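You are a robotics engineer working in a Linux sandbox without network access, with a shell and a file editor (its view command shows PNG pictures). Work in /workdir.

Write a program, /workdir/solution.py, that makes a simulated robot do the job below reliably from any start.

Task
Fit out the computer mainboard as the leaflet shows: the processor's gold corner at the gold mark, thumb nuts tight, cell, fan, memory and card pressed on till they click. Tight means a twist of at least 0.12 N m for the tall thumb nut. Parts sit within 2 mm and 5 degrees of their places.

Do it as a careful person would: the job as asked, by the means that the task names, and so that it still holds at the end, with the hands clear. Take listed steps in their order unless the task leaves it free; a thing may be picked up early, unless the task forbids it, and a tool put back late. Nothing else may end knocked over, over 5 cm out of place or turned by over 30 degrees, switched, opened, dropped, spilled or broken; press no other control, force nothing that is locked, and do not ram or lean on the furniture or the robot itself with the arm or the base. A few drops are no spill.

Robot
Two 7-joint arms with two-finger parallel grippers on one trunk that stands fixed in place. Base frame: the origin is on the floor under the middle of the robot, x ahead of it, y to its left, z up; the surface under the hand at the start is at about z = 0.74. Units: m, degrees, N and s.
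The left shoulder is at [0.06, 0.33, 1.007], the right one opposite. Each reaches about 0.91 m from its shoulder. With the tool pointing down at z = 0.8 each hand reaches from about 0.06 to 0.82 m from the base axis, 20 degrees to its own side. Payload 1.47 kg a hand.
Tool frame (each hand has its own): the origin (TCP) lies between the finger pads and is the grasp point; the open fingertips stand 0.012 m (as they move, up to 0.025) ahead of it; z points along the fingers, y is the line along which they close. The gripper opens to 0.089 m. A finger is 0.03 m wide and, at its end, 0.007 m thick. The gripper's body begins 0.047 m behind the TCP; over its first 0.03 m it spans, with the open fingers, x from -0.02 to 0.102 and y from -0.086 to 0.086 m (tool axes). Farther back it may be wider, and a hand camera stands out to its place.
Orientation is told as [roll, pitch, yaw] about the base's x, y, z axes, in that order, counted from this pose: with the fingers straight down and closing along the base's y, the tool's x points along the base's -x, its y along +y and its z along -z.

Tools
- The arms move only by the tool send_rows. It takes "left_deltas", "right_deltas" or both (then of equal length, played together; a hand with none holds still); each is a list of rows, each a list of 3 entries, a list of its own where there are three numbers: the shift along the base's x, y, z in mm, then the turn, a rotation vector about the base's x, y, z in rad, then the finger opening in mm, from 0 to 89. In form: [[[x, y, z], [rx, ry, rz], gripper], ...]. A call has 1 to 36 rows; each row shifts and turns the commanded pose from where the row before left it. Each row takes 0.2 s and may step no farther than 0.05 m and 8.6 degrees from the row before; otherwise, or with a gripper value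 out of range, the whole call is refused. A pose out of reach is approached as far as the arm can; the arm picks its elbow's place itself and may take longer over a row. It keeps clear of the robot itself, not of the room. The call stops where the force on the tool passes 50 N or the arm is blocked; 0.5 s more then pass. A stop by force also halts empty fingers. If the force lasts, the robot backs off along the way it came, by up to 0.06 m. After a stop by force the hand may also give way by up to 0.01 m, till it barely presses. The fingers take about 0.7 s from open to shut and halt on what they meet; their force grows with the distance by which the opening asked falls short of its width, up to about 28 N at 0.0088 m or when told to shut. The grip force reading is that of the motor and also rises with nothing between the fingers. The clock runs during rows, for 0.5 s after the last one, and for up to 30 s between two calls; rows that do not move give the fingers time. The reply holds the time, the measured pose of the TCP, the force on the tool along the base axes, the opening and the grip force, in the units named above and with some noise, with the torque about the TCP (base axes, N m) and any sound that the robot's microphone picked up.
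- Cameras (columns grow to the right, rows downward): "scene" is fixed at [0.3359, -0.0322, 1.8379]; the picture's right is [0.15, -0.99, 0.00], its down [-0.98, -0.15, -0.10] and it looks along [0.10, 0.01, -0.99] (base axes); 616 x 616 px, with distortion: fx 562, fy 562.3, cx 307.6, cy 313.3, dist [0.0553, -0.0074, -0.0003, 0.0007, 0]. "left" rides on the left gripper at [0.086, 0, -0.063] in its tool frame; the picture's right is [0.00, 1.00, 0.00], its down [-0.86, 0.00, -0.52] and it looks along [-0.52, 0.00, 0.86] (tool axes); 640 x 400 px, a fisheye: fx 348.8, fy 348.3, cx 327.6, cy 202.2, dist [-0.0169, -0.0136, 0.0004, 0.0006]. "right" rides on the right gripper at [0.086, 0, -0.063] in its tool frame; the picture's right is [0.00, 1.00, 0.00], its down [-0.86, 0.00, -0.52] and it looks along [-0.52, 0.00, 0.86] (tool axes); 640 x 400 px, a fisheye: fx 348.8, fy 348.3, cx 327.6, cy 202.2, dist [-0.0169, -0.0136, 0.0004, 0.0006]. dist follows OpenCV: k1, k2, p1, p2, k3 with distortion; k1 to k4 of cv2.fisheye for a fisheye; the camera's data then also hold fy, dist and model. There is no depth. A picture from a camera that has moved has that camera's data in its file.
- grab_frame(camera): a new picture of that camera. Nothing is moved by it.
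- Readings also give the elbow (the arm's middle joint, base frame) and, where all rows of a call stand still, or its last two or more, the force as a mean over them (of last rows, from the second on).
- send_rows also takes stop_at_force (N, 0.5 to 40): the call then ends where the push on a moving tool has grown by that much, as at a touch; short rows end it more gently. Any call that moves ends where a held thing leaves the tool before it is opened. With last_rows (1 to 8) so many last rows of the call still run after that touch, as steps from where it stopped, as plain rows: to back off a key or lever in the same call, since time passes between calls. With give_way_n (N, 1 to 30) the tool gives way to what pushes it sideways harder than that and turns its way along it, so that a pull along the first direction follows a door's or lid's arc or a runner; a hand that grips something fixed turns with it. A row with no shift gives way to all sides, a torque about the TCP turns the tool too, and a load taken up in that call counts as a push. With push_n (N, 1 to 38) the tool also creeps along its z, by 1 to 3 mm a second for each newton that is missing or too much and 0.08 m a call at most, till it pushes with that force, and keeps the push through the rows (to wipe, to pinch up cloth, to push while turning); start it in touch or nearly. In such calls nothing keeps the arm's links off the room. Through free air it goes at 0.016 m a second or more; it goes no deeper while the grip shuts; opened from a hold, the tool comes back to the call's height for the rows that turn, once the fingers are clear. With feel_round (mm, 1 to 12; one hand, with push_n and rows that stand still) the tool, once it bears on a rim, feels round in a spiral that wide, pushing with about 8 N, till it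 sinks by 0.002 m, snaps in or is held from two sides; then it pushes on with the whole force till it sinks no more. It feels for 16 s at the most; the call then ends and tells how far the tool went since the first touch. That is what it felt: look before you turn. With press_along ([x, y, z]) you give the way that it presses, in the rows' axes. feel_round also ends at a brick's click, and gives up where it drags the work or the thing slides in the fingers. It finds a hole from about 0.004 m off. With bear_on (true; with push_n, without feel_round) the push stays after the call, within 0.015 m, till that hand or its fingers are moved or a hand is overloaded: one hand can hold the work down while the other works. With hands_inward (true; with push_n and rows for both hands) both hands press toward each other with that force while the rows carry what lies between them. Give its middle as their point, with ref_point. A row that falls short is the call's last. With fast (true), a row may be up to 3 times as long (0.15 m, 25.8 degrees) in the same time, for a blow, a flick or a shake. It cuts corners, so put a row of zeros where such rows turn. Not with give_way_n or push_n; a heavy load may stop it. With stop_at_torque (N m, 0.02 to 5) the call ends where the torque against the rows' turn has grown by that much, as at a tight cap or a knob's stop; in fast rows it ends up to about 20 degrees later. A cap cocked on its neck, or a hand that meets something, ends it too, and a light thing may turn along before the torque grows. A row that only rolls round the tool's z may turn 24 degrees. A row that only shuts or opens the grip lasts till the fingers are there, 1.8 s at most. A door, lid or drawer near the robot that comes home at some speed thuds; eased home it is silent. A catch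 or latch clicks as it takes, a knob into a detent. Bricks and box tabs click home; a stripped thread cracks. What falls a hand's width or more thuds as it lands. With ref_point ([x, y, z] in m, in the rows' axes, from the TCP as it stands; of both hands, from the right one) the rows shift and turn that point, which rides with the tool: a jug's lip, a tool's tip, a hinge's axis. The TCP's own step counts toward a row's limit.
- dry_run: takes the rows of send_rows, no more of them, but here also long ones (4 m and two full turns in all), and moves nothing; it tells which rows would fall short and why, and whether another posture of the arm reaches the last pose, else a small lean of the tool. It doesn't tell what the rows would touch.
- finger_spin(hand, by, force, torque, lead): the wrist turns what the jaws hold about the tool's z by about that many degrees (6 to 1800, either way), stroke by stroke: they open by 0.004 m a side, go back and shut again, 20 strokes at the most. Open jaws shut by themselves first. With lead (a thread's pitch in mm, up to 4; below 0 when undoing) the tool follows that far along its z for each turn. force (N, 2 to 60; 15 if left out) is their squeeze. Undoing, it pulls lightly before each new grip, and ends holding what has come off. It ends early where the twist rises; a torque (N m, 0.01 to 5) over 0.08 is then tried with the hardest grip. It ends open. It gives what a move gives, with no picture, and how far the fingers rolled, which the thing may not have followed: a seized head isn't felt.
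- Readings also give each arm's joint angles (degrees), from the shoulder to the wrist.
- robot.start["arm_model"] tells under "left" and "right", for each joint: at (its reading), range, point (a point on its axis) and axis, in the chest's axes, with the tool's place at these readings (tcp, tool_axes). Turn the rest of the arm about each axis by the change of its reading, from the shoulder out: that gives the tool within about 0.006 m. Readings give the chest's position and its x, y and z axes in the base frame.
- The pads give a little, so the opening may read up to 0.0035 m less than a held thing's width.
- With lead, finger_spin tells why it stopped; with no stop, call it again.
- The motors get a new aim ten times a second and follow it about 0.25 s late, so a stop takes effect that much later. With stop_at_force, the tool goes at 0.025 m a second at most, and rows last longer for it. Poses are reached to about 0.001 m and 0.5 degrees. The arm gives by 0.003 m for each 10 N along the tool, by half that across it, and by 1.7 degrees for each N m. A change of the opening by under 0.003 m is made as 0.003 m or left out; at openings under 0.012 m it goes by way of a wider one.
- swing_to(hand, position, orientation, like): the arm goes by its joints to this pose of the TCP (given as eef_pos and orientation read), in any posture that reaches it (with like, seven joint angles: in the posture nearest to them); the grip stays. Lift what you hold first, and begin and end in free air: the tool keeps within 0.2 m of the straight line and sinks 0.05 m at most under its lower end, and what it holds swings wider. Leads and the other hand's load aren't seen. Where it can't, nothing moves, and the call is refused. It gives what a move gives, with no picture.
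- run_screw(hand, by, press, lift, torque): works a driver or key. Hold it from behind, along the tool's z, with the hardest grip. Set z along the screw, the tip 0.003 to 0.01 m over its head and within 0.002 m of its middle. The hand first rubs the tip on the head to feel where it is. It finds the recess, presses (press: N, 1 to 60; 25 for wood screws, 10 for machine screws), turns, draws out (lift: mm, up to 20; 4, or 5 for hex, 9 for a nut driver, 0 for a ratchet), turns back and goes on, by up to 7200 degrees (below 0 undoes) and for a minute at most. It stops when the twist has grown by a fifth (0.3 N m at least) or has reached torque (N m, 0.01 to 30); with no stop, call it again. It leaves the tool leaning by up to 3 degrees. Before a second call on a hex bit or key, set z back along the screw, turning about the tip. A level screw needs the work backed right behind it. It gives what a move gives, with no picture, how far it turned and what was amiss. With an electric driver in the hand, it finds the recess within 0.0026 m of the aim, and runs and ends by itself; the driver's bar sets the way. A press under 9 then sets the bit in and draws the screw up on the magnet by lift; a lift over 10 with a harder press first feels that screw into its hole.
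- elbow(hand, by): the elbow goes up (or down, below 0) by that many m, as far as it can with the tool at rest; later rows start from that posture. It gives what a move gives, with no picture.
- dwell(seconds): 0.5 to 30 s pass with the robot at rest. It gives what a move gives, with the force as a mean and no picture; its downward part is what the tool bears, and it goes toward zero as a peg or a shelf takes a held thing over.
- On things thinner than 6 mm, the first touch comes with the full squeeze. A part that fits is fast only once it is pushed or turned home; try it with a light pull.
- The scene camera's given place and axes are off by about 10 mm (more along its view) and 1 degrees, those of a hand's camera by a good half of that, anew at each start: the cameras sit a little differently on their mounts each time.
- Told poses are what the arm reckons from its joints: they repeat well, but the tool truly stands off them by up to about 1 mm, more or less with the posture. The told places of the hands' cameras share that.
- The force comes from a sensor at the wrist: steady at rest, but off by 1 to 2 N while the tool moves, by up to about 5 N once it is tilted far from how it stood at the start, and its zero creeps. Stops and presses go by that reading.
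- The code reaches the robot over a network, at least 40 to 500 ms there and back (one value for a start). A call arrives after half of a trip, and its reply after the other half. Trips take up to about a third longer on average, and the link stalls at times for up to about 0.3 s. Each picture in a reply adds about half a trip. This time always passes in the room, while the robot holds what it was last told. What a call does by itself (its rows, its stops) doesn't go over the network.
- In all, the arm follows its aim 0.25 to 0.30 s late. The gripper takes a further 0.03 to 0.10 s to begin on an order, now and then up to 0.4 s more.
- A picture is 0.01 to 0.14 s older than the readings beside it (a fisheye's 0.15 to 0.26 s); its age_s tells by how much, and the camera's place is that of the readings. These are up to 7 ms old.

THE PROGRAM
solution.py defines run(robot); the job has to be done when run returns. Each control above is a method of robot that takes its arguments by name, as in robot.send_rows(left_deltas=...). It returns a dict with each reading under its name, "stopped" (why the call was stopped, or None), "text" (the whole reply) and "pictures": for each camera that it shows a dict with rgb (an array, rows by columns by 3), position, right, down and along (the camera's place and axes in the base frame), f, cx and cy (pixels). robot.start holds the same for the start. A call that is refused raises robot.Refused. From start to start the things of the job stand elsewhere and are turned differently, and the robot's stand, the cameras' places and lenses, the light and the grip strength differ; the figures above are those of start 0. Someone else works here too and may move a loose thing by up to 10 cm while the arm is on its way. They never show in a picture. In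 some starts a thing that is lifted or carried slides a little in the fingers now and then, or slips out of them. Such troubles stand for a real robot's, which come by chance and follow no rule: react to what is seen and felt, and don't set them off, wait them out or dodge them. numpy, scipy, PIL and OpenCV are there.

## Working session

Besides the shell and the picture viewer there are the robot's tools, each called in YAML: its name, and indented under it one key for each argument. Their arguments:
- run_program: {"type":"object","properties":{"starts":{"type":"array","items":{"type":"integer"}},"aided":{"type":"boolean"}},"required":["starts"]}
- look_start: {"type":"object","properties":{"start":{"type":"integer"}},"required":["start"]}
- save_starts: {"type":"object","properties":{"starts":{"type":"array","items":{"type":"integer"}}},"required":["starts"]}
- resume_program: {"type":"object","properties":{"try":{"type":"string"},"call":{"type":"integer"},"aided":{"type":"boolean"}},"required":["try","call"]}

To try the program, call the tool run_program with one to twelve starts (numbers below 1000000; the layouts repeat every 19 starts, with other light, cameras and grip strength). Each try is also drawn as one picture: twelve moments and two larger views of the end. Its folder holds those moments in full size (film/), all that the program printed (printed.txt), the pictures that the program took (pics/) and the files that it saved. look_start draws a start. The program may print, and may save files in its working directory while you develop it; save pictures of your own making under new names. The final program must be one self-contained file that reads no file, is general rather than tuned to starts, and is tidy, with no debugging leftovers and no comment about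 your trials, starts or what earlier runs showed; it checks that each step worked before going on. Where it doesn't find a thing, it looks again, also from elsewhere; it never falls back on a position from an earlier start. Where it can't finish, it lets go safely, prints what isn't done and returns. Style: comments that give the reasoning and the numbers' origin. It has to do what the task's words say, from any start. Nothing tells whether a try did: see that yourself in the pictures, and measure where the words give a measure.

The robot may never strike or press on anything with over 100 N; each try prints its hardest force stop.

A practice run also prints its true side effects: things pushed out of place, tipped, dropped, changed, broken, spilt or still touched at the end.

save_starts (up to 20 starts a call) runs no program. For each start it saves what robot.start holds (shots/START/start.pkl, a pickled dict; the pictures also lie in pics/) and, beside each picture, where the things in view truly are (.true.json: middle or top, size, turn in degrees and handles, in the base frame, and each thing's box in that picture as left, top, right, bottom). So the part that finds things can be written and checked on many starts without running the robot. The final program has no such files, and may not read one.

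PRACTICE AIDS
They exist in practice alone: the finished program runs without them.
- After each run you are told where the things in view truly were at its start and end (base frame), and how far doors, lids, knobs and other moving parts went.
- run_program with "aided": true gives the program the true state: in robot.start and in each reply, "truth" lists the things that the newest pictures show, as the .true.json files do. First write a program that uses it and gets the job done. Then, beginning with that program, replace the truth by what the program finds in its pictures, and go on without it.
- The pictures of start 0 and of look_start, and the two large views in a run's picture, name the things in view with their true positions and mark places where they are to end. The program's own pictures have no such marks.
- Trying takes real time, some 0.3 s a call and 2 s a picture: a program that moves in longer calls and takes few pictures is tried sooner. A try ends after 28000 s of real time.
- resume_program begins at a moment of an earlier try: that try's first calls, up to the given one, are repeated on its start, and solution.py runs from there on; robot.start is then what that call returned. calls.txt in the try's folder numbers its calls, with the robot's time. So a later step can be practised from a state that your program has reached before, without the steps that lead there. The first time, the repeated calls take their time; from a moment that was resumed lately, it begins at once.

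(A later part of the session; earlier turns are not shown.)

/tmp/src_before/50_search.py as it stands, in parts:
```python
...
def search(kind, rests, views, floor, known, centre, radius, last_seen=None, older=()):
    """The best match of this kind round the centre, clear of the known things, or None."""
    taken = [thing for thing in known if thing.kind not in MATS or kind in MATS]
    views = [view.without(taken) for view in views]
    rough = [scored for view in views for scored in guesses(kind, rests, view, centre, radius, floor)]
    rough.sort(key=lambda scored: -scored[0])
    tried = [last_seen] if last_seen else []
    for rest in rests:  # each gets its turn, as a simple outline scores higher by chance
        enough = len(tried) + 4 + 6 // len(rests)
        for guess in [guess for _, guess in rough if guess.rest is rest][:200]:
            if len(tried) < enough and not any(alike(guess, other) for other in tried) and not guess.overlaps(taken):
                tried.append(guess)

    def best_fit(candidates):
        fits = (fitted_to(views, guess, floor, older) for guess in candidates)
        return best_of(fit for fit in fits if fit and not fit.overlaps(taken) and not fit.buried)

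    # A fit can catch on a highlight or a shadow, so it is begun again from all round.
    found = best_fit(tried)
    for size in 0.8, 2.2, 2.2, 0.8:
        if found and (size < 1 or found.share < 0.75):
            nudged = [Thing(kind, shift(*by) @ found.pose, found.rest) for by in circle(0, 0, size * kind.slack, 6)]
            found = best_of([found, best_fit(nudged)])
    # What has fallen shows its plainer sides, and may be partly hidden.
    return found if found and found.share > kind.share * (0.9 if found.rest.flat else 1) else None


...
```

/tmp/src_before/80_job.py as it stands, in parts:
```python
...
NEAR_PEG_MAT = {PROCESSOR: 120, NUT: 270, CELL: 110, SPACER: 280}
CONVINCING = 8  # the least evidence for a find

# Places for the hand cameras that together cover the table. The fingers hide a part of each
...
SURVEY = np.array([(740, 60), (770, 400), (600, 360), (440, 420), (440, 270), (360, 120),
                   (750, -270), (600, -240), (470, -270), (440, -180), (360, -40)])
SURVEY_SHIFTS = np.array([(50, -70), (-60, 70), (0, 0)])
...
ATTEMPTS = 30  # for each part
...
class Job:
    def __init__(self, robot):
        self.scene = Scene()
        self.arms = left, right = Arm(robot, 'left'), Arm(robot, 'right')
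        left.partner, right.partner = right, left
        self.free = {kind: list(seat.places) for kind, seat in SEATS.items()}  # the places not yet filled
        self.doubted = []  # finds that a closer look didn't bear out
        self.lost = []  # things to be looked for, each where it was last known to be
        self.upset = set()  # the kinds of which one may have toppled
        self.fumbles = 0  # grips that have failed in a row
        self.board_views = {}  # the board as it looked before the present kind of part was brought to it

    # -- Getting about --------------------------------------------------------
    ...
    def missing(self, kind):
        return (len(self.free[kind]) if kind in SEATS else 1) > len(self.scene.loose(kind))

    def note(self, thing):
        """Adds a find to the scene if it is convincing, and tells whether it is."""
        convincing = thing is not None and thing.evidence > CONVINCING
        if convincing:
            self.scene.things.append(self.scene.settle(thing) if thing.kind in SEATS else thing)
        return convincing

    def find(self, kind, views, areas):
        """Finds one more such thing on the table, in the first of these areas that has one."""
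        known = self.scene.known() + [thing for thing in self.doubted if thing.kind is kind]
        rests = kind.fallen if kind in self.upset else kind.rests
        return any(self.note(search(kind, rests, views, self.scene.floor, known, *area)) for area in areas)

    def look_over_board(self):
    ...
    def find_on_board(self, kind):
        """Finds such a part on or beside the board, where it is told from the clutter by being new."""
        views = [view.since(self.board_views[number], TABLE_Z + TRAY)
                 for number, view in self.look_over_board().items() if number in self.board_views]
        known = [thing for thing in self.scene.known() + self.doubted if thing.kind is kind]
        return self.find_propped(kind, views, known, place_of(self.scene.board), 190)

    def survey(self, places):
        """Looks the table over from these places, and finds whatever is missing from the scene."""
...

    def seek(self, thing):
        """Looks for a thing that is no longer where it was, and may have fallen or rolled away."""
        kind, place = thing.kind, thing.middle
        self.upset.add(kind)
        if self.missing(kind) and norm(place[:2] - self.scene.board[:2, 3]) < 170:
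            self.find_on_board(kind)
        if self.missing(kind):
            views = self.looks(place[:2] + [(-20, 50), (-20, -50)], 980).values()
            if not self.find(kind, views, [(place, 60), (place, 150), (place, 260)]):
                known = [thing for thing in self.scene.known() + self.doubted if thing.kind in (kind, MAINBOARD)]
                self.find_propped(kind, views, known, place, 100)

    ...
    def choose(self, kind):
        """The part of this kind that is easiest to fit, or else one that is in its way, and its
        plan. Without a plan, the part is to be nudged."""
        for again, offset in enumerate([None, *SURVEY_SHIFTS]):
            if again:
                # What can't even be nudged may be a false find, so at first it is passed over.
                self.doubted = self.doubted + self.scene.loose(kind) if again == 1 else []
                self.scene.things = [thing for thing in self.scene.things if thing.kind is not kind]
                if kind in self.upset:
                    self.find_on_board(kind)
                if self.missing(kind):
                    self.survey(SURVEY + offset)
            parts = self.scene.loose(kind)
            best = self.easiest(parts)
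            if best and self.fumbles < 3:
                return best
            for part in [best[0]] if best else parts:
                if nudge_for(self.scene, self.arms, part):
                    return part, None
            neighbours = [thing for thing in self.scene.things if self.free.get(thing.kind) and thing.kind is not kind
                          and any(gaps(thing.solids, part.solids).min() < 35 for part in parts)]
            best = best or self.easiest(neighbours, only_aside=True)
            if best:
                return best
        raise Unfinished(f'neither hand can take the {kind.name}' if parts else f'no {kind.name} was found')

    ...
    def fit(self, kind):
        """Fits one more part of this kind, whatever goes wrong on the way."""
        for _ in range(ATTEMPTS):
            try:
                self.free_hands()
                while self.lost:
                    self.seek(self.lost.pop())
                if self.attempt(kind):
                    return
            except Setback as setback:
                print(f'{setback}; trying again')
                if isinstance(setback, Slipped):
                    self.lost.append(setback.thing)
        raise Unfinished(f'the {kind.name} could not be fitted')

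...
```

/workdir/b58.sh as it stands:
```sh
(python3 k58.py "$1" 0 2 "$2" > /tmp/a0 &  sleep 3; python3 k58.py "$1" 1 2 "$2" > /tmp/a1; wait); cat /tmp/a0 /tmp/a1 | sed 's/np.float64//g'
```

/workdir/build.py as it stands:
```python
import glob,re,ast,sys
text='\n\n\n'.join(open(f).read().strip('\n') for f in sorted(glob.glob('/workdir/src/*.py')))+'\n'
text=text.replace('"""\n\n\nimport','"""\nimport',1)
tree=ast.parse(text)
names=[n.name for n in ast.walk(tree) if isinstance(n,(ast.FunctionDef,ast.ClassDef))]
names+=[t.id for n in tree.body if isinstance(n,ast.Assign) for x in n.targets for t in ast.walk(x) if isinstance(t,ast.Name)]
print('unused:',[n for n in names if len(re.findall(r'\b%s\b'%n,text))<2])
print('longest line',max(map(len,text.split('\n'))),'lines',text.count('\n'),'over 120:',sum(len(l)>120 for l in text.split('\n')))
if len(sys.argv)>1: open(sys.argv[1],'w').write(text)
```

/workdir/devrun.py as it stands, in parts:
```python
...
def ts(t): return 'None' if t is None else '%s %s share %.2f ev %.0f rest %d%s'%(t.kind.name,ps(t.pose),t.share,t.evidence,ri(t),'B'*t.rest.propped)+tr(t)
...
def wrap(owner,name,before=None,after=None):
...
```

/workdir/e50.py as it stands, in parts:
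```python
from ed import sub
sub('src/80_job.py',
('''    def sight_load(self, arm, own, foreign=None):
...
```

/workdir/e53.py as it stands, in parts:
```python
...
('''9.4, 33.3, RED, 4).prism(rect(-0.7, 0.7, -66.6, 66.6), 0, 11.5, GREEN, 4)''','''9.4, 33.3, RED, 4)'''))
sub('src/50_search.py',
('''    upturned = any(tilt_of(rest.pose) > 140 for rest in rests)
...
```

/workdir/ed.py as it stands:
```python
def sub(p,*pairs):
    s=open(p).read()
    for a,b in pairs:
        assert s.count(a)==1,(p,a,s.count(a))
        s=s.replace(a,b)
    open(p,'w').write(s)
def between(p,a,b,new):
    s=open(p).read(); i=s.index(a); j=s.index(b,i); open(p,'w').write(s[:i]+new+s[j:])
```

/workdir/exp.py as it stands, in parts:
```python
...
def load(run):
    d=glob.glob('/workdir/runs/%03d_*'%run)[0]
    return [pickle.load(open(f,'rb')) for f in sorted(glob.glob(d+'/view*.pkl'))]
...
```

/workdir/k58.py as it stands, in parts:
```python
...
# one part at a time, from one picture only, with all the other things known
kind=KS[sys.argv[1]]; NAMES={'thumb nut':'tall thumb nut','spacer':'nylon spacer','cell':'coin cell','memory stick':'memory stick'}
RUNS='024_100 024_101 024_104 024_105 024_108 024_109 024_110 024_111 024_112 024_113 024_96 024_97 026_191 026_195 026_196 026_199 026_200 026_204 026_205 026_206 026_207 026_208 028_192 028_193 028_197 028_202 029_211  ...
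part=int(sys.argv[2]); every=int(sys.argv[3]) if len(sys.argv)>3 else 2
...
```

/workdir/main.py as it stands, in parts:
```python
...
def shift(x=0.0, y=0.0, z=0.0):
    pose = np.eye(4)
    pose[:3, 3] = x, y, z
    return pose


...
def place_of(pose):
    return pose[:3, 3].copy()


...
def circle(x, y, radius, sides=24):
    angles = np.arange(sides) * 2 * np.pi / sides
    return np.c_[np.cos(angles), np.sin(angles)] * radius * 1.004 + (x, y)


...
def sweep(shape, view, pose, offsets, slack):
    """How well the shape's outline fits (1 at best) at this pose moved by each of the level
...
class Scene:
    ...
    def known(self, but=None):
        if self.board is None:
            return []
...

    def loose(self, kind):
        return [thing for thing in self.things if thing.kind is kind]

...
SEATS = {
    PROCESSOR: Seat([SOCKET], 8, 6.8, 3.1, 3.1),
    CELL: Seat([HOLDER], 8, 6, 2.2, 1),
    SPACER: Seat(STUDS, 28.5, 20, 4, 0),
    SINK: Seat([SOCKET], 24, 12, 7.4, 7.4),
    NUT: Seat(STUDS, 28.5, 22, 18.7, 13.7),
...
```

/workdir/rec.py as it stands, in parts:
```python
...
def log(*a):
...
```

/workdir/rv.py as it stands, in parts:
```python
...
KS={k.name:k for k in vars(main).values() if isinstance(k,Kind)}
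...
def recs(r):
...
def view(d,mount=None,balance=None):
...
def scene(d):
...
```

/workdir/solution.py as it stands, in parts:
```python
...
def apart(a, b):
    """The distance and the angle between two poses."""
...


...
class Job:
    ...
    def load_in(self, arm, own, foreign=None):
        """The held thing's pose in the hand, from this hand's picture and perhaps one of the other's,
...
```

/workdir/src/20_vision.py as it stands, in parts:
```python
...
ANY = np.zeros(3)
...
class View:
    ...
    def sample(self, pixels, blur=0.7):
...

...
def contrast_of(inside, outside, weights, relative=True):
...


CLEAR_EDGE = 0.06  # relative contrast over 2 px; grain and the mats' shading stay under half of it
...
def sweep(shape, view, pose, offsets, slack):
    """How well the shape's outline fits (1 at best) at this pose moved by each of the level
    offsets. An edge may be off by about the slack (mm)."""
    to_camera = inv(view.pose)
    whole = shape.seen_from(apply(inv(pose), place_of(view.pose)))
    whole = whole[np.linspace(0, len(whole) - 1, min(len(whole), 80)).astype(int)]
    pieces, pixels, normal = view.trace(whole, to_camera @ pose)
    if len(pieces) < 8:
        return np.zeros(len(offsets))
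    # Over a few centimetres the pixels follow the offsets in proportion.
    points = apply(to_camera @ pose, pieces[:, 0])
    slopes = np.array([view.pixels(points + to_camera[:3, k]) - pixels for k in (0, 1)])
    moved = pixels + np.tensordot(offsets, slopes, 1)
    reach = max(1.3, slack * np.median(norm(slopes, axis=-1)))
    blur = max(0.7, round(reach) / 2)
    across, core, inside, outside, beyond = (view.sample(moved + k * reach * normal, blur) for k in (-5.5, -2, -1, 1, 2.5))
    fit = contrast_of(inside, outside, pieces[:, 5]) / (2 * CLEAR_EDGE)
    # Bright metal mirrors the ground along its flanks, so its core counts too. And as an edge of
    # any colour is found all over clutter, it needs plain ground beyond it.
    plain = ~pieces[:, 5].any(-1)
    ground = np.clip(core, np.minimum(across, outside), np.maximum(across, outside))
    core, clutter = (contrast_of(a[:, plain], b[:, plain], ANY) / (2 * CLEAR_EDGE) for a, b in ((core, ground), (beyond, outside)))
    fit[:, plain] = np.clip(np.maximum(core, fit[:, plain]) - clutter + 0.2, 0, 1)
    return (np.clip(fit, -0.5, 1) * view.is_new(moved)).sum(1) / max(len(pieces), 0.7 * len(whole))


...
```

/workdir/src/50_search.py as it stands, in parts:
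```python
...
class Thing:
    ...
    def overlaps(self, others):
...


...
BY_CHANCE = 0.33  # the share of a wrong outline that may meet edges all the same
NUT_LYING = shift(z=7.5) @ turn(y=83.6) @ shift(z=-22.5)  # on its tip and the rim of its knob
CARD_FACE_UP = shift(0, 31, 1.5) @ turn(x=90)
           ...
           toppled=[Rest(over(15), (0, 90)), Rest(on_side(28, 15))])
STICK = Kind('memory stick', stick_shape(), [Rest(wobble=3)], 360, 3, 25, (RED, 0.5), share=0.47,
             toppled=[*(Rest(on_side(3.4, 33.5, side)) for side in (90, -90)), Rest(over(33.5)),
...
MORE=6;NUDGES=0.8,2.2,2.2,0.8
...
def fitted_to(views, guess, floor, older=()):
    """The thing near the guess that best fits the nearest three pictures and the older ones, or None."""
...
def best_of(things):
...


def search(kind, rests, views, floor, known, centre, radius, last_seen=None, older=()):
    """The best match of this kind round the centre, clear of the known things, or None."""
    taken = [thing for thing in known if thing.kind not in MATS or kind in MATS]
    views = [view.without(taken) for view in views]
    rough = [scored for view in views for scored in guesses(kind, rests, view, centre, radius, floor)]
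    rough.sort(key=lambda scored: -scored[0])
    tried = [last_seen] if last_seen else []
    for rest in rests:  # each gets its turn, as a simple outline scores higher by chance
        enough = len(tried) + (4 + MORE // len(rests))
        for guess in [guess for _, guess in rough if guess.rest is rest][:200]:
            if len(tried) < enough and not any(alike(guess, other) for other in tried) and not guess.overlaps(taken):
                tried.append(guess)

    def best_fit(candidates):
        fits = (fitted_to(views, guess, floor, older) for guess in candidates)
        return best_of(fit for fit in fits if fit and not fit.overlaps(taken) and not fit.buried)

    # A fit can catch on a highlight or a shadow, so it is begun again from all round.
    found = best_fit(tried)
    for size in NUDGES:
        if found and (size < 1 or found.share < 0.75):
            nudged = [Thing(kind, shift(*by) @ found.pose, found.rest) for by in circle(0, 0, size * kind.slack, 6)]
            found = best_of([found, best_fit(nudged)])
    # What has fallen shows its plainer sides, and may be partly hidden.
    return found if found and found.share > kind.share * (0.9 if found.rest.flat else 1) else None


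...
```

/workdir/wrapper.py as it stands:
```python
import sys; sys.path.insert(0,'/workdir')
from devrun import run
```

View /workdir/v/a.png

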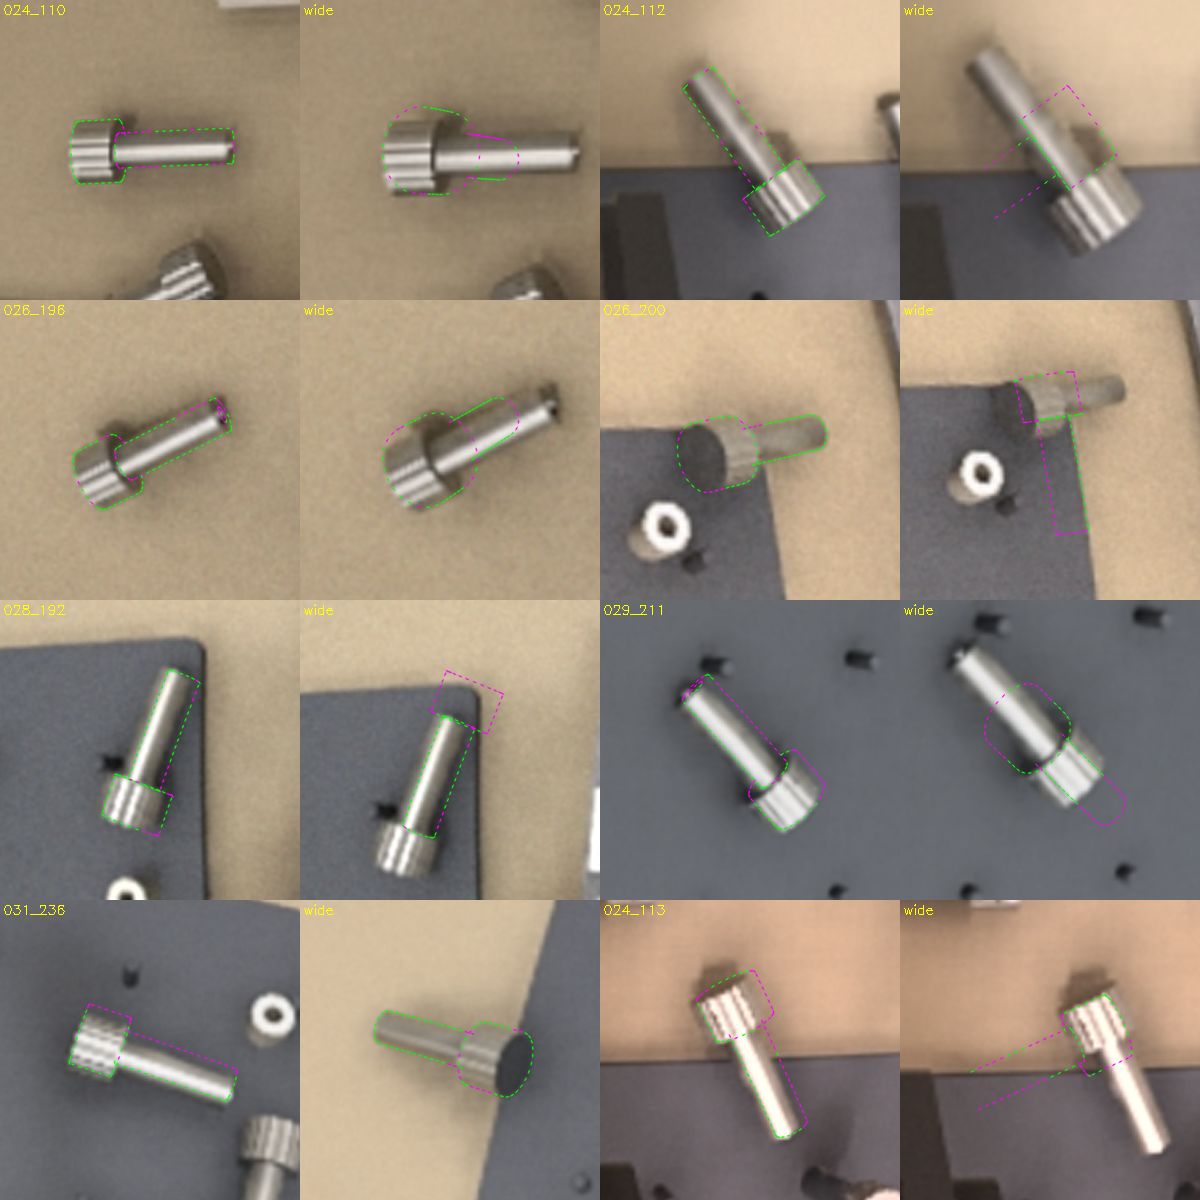

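```bash
cd /workdir && python3 - <<'E'
from ed import sub,between
between('src/50_search.py',"    def best_fit(candidates):","    # What has fallen shows its plainer sides","""    def fits(candidates):
        every = (fitted_to(views, guess, floor, older) for guess in candidates)
        return [fit for fit in every if fit and not fit.overlaps(taken) and not fit.buried]

    # A fit can catch on a highlight or a shadow, so the best few are begun again from all round.
    found = None
    for fit in sorted(fits(tried), key=lambda fit: -fit.evidence)[:FEW]:
        for size in NUDGES:
            if size < 1 or fit.share < 0.75:
                nudged = [Thing(kind, shift(*by) @ fit.pose, fit.rest) for by in circle(0, 0, size * kind.slack, 6)]
                fit = best_of([fit, *fits(nudged)])
        found = best_of([found, fit])
        if found.share > ENOUGH:
            break
""")
sub('src/50_search.py',("MORE=6;","MORE=6;FEW=4;ENOUGH=0.7;"))
E
./b58.sh "thumb nut" "main.MORE=20"; echo; ./b58.sh "thumb nut" "main.MORE=20;main.NUDGES=0.8,5,2.2,0.8"
```

```text
81 of 82 1.7 s each [0.55 0.6  0.7 ]
026_196 11 [707.0, 525.0, 748.0] ((0.72), 26, 16)
82 of 83 1.5 s each [0.56 0.61 0.73]
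024_113 11 [734.0, 309.0, 750.0] ((0.49), 11, 24)

81 of 82 1.6 s each [0.55 0.6  0.7 ]
026_196 11 [707.0, 525.0, 748.0] ((0.72), 26, 16)
82 of 83 1.5 s each [0.56 0.61 0.73]
024_113 11 [734.0, 309.0, 750.0] ((0.48), 10, 25)
```

```bash
cd /workdir && python3 - <<'E'
from ed import sub
sub('src/50_search.py',("MORE=6;FEW=4;ENOUGH=0.7;NUDGES=0.8,2.2,2.2,0.8\n",""),("(4 + MORE // len(rests))","4 + 20 // len(rests)"),("[:FEW]","[:4]"),("for size in NUDGES:","for size in 0.8, 2.2, 2.2, 0.8:"),
("size < 1 or fit.share < 0.75","size < 1 or fit.share < GOOD_FIT"),("found.share > ENOUGH","found.share > GOOD_FIT"),
("NUT_LYING = ","GOOD_FIT = 0.75  # a share that no wrong outline reaches\nNUT_LYING = "))
E
cat > k60.py <<'E'
from rv import *
# true and false finds in the survey's pictures
kind=KS[sys.argv[1]]
RUNS='024_100 024_101 024_104 024_105 024_108 024_109 024_110 024_111 024_112 024_113 024_96 024_97 026_191 026_195 026_196 026_199 026_200 026_204 026_205 026_206 026_207 026_208'.split()
NAMES={'thumb nut':'tall thumb nut','spacer':'nylon spacer','cell':'coin cell','memory stick':'memory stick'}
out=[]
for r in RUNS[int(sys.argv[2])::2]:
    R=recs(r); S=[i for i,d in enumerate(R) if d['stack']==['survey']][:11]; V=[view(R[i]) for i in S]
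    s=scene(R[S[-1]+1]); T=[np.multiply(t['centre'],1000) for i in S for t in R[i]['truth'] or [] if t['name']==NAMES[kind.name]]
    s.things=[t for t in s.things if t.kind is not kind]
    for k in range(len(SEATS[kind].places)+3):
        f=search(kind,kind.rests if k<len(SEATS[kind].places) else kind.fallen,V,s.floor,s.known(),place_of(s.board),700)
        if not f: break
        s.things.append(f); d=min(norm(p-f.middle) for p in T)
        sw=[[float(sweep(kind.shape,v,f.pose,np.zeros((1,2)),sl)[0]) for v in f.views] for sl in (kind.slack,kind.slack/2)]
        out.append((r,d,f.share,f.evidence,sw,f.pose,[V.index(v.original) for v in f.views]))
pickle.dump(out,open('/tmp/k60_%s.pkl'%sys.argv[2],'wb'))
E
(python3 k60.py "thumb nut" 0 & sleep 3; python3 k60.py "thumb nut" 1; wait); cat > k61.py <<'E'
import pickle,numpy as np
O=sum((pickle.load(open('/tmp/k60_%d.pkl'%k,'rb')) for k in (0,1)),[])
for name,sel in (('true',lambda d:d<7),('false',lambda d:d>=7)):
    X=[o for o in O if sel(o[1])]; print(name,len(X))
    A=np.array([(o[2],o[3],max(o[4][0]),max(o[4][1])) for o in X]); print(np.percentile(A,[0,2,10,50,90,100],axis=0).round(2))
    if name=='false':
        for o,a in zip(X,A): print(o[0],round(o[1]),a.round(2),o[5][:3,3].round())
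E
python3 k61.py
```

```text
Still running in the background as job /tmp/bash_jobs.1000/c1e39c41cb4f (pid 16473).
```

```bash
cd /workdir && cat runs/038_start278/printed.txt; cat runs/038_start268/printed.txt; head -5 runs/038_start278/calls.txt | cut -c1-250; cat sheet.py; ls runs/038_start278/pics | grep -c png
```

```text
the spacer is not where it was; trying again
the memory stick does not go in; trying again
the processor has slipped out of the fingers; trying again
the fingers did not get hold of the processor; trying again
the fingers did not get hold of the processor; trying again
the fingers did not get hold of the processor; trying again
the processor has slipped out of the fingers; trying again
the fingers did not get hold of the processor; trying again
the thumb nut lies otherwise than it seemed; trying again
1 3.7 s swing_to
2 4.9 s send_rows
3 9.8 s swing_to
4 11.4 s send_rows
5 11.6 s grab_frame
import sys,glob,cv2,numpy as np,os
run,a,b=sys.argv[1],int(sys.argv[2]),int(sys.argv[3]); cols=int(sys.argv[4]) if len(sys.argv)>4 else 4
d=glob.glob('runs/%03d_start%s'%(int(run.split('_')[0]),run.split('_')[1]))[0]
F=sorted((int(os.path.basename(f).split('_')[0]),f) for f in glob.glob(d+'/pics/*.png'))
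F=[(n,f) for n,f in F if a<=n<=b]; w=1600//cols; h=w*400//640
T=[]
for n,f in F:
    im=cv2.resize(cv2.imread(f),(w,h),interpolation=cv2.INTER_AREA); cv2.putText(im,os.path.basename(f)[:-4],(4,16),0,0.55,(0,255,255),2); T.append(im)
while len(T)%cols: T.append(np.zeros_like(T[0]))
cv2.imwrite('/tmp/sheet.png',np.vstack([np.hstack(T[i:i+cols]) for i in range(0,len(T),cols)])); print(len(F))
221
```

```bash
cat /tmp/bash_jobs.1000/c1e39c41cb4f/stdout /tmp/bash_jobs.1000/c1e39c41cb4f/stderr
```

```text
true 88
[[  0.51  27.3    0.67   0.62]
 [  0.53  30.03   0.71   0.64]
 [  0.58  42.86   0.76   0.72]
 [  0.67  64.32   0.85   0.85]
 [  0.79 101.1    0.94   0.92]
 [  0.85 111.15   0.98   0.95]]
false 48
[[ 0.38  4.2   0.39  0.35]
 [ 0.39  5.26  0.43  0.38]
 [ 0.41  6.52  0.48  0.43]
 [ 0.46 12.19  0.64  0.57]
 [ 0.58 20.5   0.77  0.66]
 [ 0.7  28.41  0.85  0.81]]
024_100 354 [0.49 8.34 0.52 0.49] [ 602. -113.  744.]
024_104 831 [ 0.45 25.99  0.72  0.66] [ 634. -496.  745.]
024_108 376 [ 0.63 16.62  0.6   0.53] [ 693. -185.  745.]
024_108 389 [ 0.7  19.41  0.61  0.51] [ 721. -190.  744.]
024_108 454 [ 0.45 12.95  0.48  0.57] [ 652. -278.  744.]
024_110 421 [0.45 8.41 0.67 0.6 ] [830. 661. 746.]
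024_110 441 [0.41 6.79 0.65 0.54] [ 673. -263.  789.]
024_110 425 [0.4  5.81 0.64 0.62] [ 615. -235.  743.]
024_112 416 [ 0.53 28.41  0.54  0.7 ] [ 651. -209.  788.]
024_112 368 [ 0.46 15.21  0.76  0.66] [ 708. -154.  749.]
024_112 469 [ 0.42 13.46  0.62  0.51] [ 595. -234.  743.]
024_96 274 [ 0.52 23.9   0.83  0.61] [ 761. -193.  789.]
024_96 379 [ 0.48 13.29  0.66  0.58] [820. 628. 784.]
024_96 339 [ 0.5  11.74  0.77  0.64] [820. 583. 784.]
026_191 281 [ 0.6  11.42  0.63  0.44] [ 746. -201.  743.]
026_191 323 [0.5  9.46 0.85 0.75] [ 766. -245.  744.]
026_191 356 [0.45 8.78 0.7  0.58] [833. 619. 745.]
026_196 801 [ 0.41 15.9   0.71  0.64] [ 634. -493.  745.]
026_196 859 [ 0.44 13.92  0.73  0.63] [ 366. -494.  745.]
026_196 543 [ 0.43 13.04  0.51  0.74] [ 627. -231.  789.]
026_200 350 [ 0.52 17.67  0.79  0.6 ] [ 806. -129.  749.]
026_205 444 [ 0.45 10.95  0.71  0.6 ] [ 735. -270.  750.]
026_207 369 [ 0.44 14.27  0.72  0.63] [ 708. -155.  750.]
026_207 416 [ 0.44 10.19  0.5   0.54] [ 664. -207.  744.]
026_207 473 [0.59 9.71 0.48 0.45] [ 594. -264.  742.]
024_101 440 [ 0.43 12.89  0.73  0.62] [ 682. -132.  749.]
024_101 500 [ 0.46 11.45  0.51  0.6 ] [ 627. -185.  788.]
024_101 402 [ 0.42 10.47  0.67  0.56] [ 724. -118.  749.]
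024_105 478 [ 0.48 24.78  0.85  0.81] [ 728. -258.  791.]
024_105 447 [0.53 9.99 0.46 0.35] [ 564. -211.  740.]
024_105 385 [ 0.5  12.16  0.77  0.58] [ 716. -159.  744.]
024_111 346 [ 0.46 12.22  0.58  0.46] [ 735. -170.  745.]
024_111 354 [ 0.63 21.03  0.47  0.4 ] [ 639. -178.  746.]
024_111 430 [0.42 5.89 0.58 0.49] [ 628. -248.  753.]
024_113 426 [0.48 9.5  0.66 0.49] [ 713. -157.  744.]
024_113 379 [0.39 4.2  0.52 0.38] [ 625. -110.  748.]
024_97 366 [ 0.46 12.44  0.68  0.55] [ 693. -190.  788.]
024_97 401 [ 0.55 11.12  0.61  0.56] [ 501. -141.  741.]
024_97 483 [0.45 5.34 0.64 0.57] [ 772. -309.  740.]
026_195 789 [ 0.47 16.51  0.74  0.66] [ 356. -494.  745.]
026_195 345 [ 0.44 12.71  0.57  0.47] [ 641. -116.  749.]
026_199 831 [ 0.39 13.44  0.73  0.63] [ 628. -494.  745.]
026_199 456 [0.4  6.92 0.73 0.5 ] [ 717. -119.  746.]
026_206 340 [ 0.57 15.72  0.43  0.4 ] [ 738. -162.  752.]
026_206 357 [0.44 9.   0.39 0.41] [ 630. -168.  753.]
026_206 378 [0.43 5.32 0.65 0.46] [ 672. -200.  745.]
026_208 431 [ 0.46 20.27  0.64  0.61] [ 730. -159.  751.]
026_208 389 [0.38 6.84 0.52 0.55] [ 730. -116.  748.]
```

```bash
cd /workdir && python3 - <<'E'
from ed import sub,between
sub('src/20_vision.py',("""    across, core, inside, outside, beyond = (view.sample(moved + k * reach * normal, blur) for k in (-5.5, -2, -1, 1, 2.5))
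""","""    across, core, inside, outside, beyond = (view.sample(moved + k * reach * normal, blur)
                                             for k in (-5.5, -2, -1, 1, 2.5))
"""),("""    # Bright metal mirrors the ground along its flanks, so its core counts too. And as an edge of
    # any colour is found all over clutter, it needs plain ground beyond it.
""","""    # Bright metal mirrors the ground along its flanks, so its core counts too, unless that is only
    # a step in the ground. And as an edge of any colour is found all over clutter, it needs plain
    # ground beyond it.
"""),("""    core, clutter = (contrast_of(a[:, plain], b[:, plain], ANY) / (2 * CLEAR_EDGE) for a, b in ((core, ground), (beyond, outside)))
""","""    core, clutter = (contrast_of(a[:, plain], b[:, plain], ANY) / (2 * CLEAR_EDGE)
                     for a, b in ((core, ground), (beyond, outside)))
"""))
sub('src/80_job.py',
("CONVINCING = 8  # the least evidence for a find\n","CONVINCING, SURE = 8, 30  # the least evidence for a find, and more than clutter ever gives\n"),
("        self.fumbles = 0  # grips that have failed in a row\n","        self.fumbles = 0  # grips that have failed in a row\n        self.shifts = itertools.cycle(SURVEY_SHIFTS)\n"),
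('''        """Finds one more such thing on the table, in the first of these areas that has one."""
''','''        """Finds one more such thing on the table, in the first of these areas that surely has one,
        or else in the first that seems to."""
'''),
("""        return any(self.note(search(kind, rests, views, self.scene.floor, known, *area)) for area in areas)
""","""        finds = []
        for area in areas:
            finds.append(search(kind, rests, views, self.scene.floor, known, *area))
            if finds[-1] and finds[-1].evidence > SURE:
                return self.note(finds[-1])
        return any(map(self.note, finds))
"""),
("""    def seek(self, thing):
""",'''    def search_anew(self, kind):
        """Forgets where the loose parts of this kind lie, and looks everywhere for them."""
        self.scene.things = [thing for thing in self.scene.things if thing.kind is not kind]
        if kind in self.upset:
            self.find_on_board(kind)
        if self.missing(kind):
            self.survey(SURVEY + next(self.shifts))

    def reconsider(self, kind):
        """A part that fits its model badly may be a false find, so it gives way to one that fits better."""
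        def worst():
            return min((part.share * (part.evidence > SURE) for part in self.scene.loose(kind)), default=0)

        things, before = list(self.scene.things), worst()
        if before < GOOD_FIT:
            self.search_anew(kind)
            if worst() < before + 0.05:
                self.scene.things = things

    def seek(self, thing):
'''),
("""        for again, offset in enumerate([None, *SURVEY_SHIFTS]):
""","""        for again in range(len(SURVEY_SHIFTS) + 1):
"""),
("""                self.scene.things = [thing for thing in self.scene.things if thing.kind is not kind]
                if kind in self.upset:
                    self.find_on_board(kind)
                if self.missing(kind):
                    self.survey(SURVEY + offset)
""","""                self.search_anew(kind)
"""),
("""        for _ in range(ATTEMPTS):
""","""        for attempt in range(ATTEMPTS):
"""),
("""                    self.seek(self.lost.pop())
""","""                    self.seek(self.lost.pop())
                if attempt % 6 == 4:
                    self.reconsider(kind)
"""))
E
python3 build.py /tmp/s.py; grep -n "" runs/038_start278/calls.txt | tail -3; python3 - <<'E'
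import glob,os,json
F=sorted((int(os.path.basename(f).split('_')[0]),f) for f in glob.glob('/workdir/runs/038_start278/pics/*.json'))
for n,f in F[-62:]:
    j=json.load(open(f)); print(os.path.basename(f)[:-5],[round(x*1000) for x in j['position']],end='; ')
E
```

```text
unused: []
longest line 120 lines 2306 over 120: 0
1254:1254 2096.4 s send_rows
1255:1255 2099.8 s swing_to
1256:1256 2101.1 s send_rows
1009_right [689, -58, 909]; 1013_right [688, -59, 891]; 1019_right [539, -30, 927]; 1020_left [451, 116, 944]; 1027_right [688, -58, 909]; 1030_right [688, -57, 891]; 1036_right [539, -30, 926]; 1037_left [451, 115, 945]; 1044_right [688, -57, 909]; 1047_right [688, -57, 891]; 1053_right [539, -30, 927]; 1054_left [450, 115, 944]; 1061_right [689, -57, 909]; 1064_right [688, -58, 891]; 1070_right [540, -29, 927]; 1071_left [451, 115, 944]; 1079_right [688, -58, 910]; 1082_right [688, -58, 890]; 1088_right [540, -30, 926]; 1089_left [451, 115, 944]; 1096_right [688, -58, 909]; 1099_right [688, -58, 892]; 1103_right [381, 89, 898]; 1113_left [360, 49, 980]; 1118_right [364, -49, 980]; 1121_right [737, -248, 923]; 1123_right [734, -200, 900]; 1135_right [539, -30, 926]; 1136_left [450, 115, 944]; 1143_right [689, -58, 908]; 1146_right [688, -57, 889]; 1152_right [540, -30, 926]; 1153_left [450, 115, 944]; 1160_right [689, -57, 908]; 1163_right [689, -57, 890]; 1169_right [539, -30, 926]; 1170_left [451, 115, 945]; 1177_right [688, -58, 908]; 1180_right [689, -57, 890]; 1200_right [407, 132, 897]; 1203_right [362, 132, 872]; 1212_right [529, -70, 883]; 1216_right [529, -70, 883]; 1217_left [486, 87, 921]; 1223_left [486, 66, 901]; 1224_right [529, -91, 904]; 1232_left [532, 29, 933]; 1233_right [451, -113, 946]; 1240_left [679, -77, 919]; 1243_left [678, -75, 901]; 1263_left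 [556, 78, 1000]; 1266_left [556, -72, 1000]; 1269_left [481, 3, 1000]; 1275_right [675, -431, 900]; 1277_right [714, -445, 873]; 1286_right [449, -125, 829]; 1290_right [449, -125, 829]; 1291_left [479, 82, 918]; 1297_left [479, 63, 896]; 1298_right [449, -146, 849]; 1304_left [513, 107, 916]; 1307_left [512, 107, 898]; 
```

```bash
cd /workdir && cp wrapper.py solution.py && echo '{"p":0,"skip":1}' > inject.json && cat >> devrun.py <<'E'
def slid_by(j,a,e,v):
    p,q=j.load_in(a,e)[0],j.load_in(a,v)[0]; log('@ slid? %.2f mm %.2f deg'%apart(p,q),place_of(q)-place_of(p))
wrap(Job,'has_slid',before=slid_by)
wrap(Job,'reconsider',before=lambda j,k:log('@ reconsider'),after=lambda r,j,k:log('@ reconsidered',[ts(t) for t in j.scene.loose(k)]))
E
```

```text
(no output)
```

run_program:
  starts: [274,278,268]
  aided: true

```text
start 274: the program ran to its end; ended at 1782 s after 1027 calls; force stops 0; side effects: none; picture: runs/040_start274/film.png
truly, at the start (base frame, m): computer mainboard middle [0.645, 0.071, 0.761], turned -86.0 degrees; processor middle [0.552, 0.291, 0.753], turned -102.0 degrees; finned heat sink middle [0.338, -0.118, 0.759], turned 112.0 degrees; nylon spacer middle [0.44, 0.133, 0.746], turned 163.0 degrees; nylon spacer middle [0.688, 0.301, 0.75], turned -132.0 degrees; nylon spacer middle [0.808, 0.375, 0.746], turned -93.0 degrees; nylon spacer middle [0.505, 0.123, 0.746], turned -69.0 degrees; coin cell middle [0.569, 0.374, 0.753], turned -102.0 degrees; tall thumb nut middle [0.683, 0.44, 0.75], turned 72.0 degrees; tall thumb nut middle [0.672, 0.335, 0.752], turned -107.0 degrees; tall thumb nut middle [0.633, 0.307, 0.755], turned -11.0 degrees; tall thumb nut middle [0.701, 0.256, 0.752], turned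 -107.0 degrees; square fan middle [0.5, -0.204, 0.747], turned -52.0 degrees; memory stick middle [0.65, -0.134, 0.761], turned -84.0 degrees; memory stick middle [0.654, -0.175, 0.761], turned -84.0 degrees; network card middle [0.635, -0.299, 0.748], turned -167.0 degrees
truly, at the end (base frame, m): computer mainboard middle [0.645, 0.071, 0.761], turned -86.0 degrees; finned heat sink middle [0.677, 0.091, 0.783], turned 94.0 degrees; nylon spacer middle [0.641, 0.051, 0.762], turned 113.0 degrees; nylon spacer middle [0.636, 0.126, 0.762], turned 168.0 degrees; nylon spacer middle [0.716, 0.056, 0.762], turned -101.0 degrees; coin cell middle [0.599, 0.126, 0.759], turned -164.0 degrees; tall thumb nut middle [0.636, 0.126, 0.793], turned 60.0 degrees; tall thumb nut middle [0.716, 0.056, 0.793], turned 48.0 degrees; tall thumb nut middle [0.641, 0.051, 0.793], turned 179.0 degrees; tall thumb nut middle [0.711, 0.131, 0.793], turned 114.0 degrees; square fan middle [0.677, 0.091, 0.805], turned 94.0 degrees; memory stick middle [0.671, 0.019, 0.774], turned -86.0 degrees; memory stick middle [0.672, -0.001, 0.774], turned -86.0 degrees; network card middle [0.572, 0.096, 0.789], turned -86.0 degrees; peg rest middle [0.631, 0.332, 0.748], turned -101.0 degrees; card rest middle [0.657, -0.208, 0.746], turned -84.0 degrees

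start 278: the program ran to its end; ended at 1775 s after 1037 calls; force stops 0; side effects: none; picture: runs/040_start278/film.png
truly, at the start (base frame, m): computer mainboard middle [0.582, 0.005, 0.761], turned -93.0 degrees; processor middle [0.542, 0.24, 0.753], turned -95.0 degrees; finned heat sink middle [0.469, -0.189, 0.759], turned -27.0 degrees; nylon spacer middle [0.579, 0.359, 0.75], turned 61.0 degrees; nylon spacer middle [0.47, 0.185, 0.746], turned -65.0 degrees; nylon spacer middle [0.517, 0.324, 0.75], turned -24.0 degrees; nylon spacer middle [0.437, 0.129, 0.746], turned 172.0 degrees; coin cell middle [0.549, 0.325, 0.753], turned -95.0 degrees; tall thumb nut middle [0.687, 0.415, 0.747], turned -131.0 degrees; tall thumb nut middle [0.771, 0.294, 0.747], turned 75.0 degrees; tall thumb nut middle [0.684, 0.207, 0.752], turned 60.0 degrees; tall thumb nut middle [0.73, 0.087, 0.747], turned 126.0 degrees; square fan middle [0.383, -0.385, 0.747], turned 49.0 degrees; memory stick middle [0.643, -0.159, 0.761], turned -87.0 degrees; memory stick middle [0.645, -0.201, 0.761], turned -87.0 degrees; network card middle [0.71, -0.343, 0.75], turned 157.0 degrees
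truly, at the end (base frame, m): computer mainboard middle [0.581, 0.004, 0.761], turned -93.0 degrees; finned heat sink middle [0.614, 0.02, 0.783], turned -93.0 degrees; nylon spacer middle [0.574, -0.015, 0.762], turned 147.0 degrees; nylon spacer middle [0.654, 0.055, 0.762], turned -130.0 degrees; nylon spacer middle [0.578, 0.059, 0.762], turned 165.0 degrees; coin cell middle [0.542, 0.064, 0.759], turned 171.0 degrees; tall thumb nut middle [0.579, 0.059, 0.793], turned 106.0 degrees; tall thumb nut middle [0.649, -0.02, 0.793], turned -118.0 degrees; tall thumb nut middle [0.654, 0.055, 0.793], turned 34.0 degrees; tall thumb nut middle [0.574, -0.015, 0.793], turned 153.0 degrees; square fan middle [0.614, 0.02, 0.805], turned 177.0 degrees; memory stick middle [0.6, -0.052, 0.774], turned -93.0 degrees; memory stick middle [0.599, -0.071, 0.774], turned -93.0 degrees; network card middle [0.511, 0.037, 0.789], turned -93.0 degrees; peg rest middle [0.614, 0.289, 0.748], turned -95.0 degrees; card rest middle [0.647, -0.234, 0.746], turned -87.0 degrees

start 268: the program ran to its end; ended at 2112 s after 1148 calls; force stops 0; side effects: none; picture: runs/040_start268/film.png
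truly, at the start (base frame, m): computer mainboard middle [0.683, 0.025, 0.761], turned -96.0 degrees; processor middle [0.61, 0.205, 0.753], turned -90.0 degrees; finned heat sink middle [0.492, -0.107, 0.759], turned -65.0 degrees; nylon spacer middle [0.537, 0.297, 0.746], turned 118.0 degrees; nylon spacer middle [0.707, 0.18, 0.75], turned -42.0 degrees; nylon spacer middle [0.513, 0.179, 0.746], turned 74.0 degrees; nylon spacer middle [0.496, 0.04, 0.746], turned -16.0 degrees; coin cell middle [0.61, 0.29, 0.753], turned -90.0 degrees; tall thumb nut middle [0.719, 0.352, 0.752], turned -178.0 degrees; tall thumb nut middle [0.723, 0.276, 0.752], turned 45.0 degrees; tall thumb nut middle [0.86, 0.257, 0.747], turned -80.0 degrees; tall thumb nut middle [0.751, 0.174, 0.752], turned -19.0 degrees; square fan middle [0.595, -0.421, 0.747], turned 11.0 degrees; memory stick middle [0.739, -0.134, 0.761], turned -92.0 degrees; memory stick middle [0.738, -0.176, 0.761], turned -92.0 degrees; network card middle [0.725, -0.345, 0.75], turned 20.0 degrees
truly, at the end (base frame, m): computer mainboard middle [0.683, 0.025, 0.761], turned -96.0 degrees; finned heat sink middle [0.715, 0.039, 0.783], turned -96.0 degrees; nylon spacer middle [0.758, 0.073, 0.762], turned 90.0 degrees; nylon spacer middle [0.682, 0.081, 0.762], turned -114.0 degrees; nylon spacer middle [0.675, 0.006, 0.762], turned -6.0 degrees; coin cell middle [0.647, 0.087, 0.759], turned 178.0 degrees; tall thumb nut middle [0.757, 0.073, 0.793], turned 2.0 degrees; tall thumb nut middle [0.683, 0.081, 0.793], turned 160.0 degrees; tall thumb nut middle [0.75, -0.001, 0.793], turned 31.0 degrees; tall thumb nut middle [0.675, 0.006, 0.793], turned 134.0 degrees; square fan middle [0.715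, 0.039, 0.805], turned 84.0 degrees; memory stick middle [0.699, -0.031, 0.774], turned -95.0 degrees; memory stick middle [0.697, -0.05, 0.774], turned -96.0 degrees; network card middle [0.614, 0.062, 0.789], turned -96.0 degrees; peg rest middle [0.678, 0.26, 0.748], turned -90.0 degrees
```

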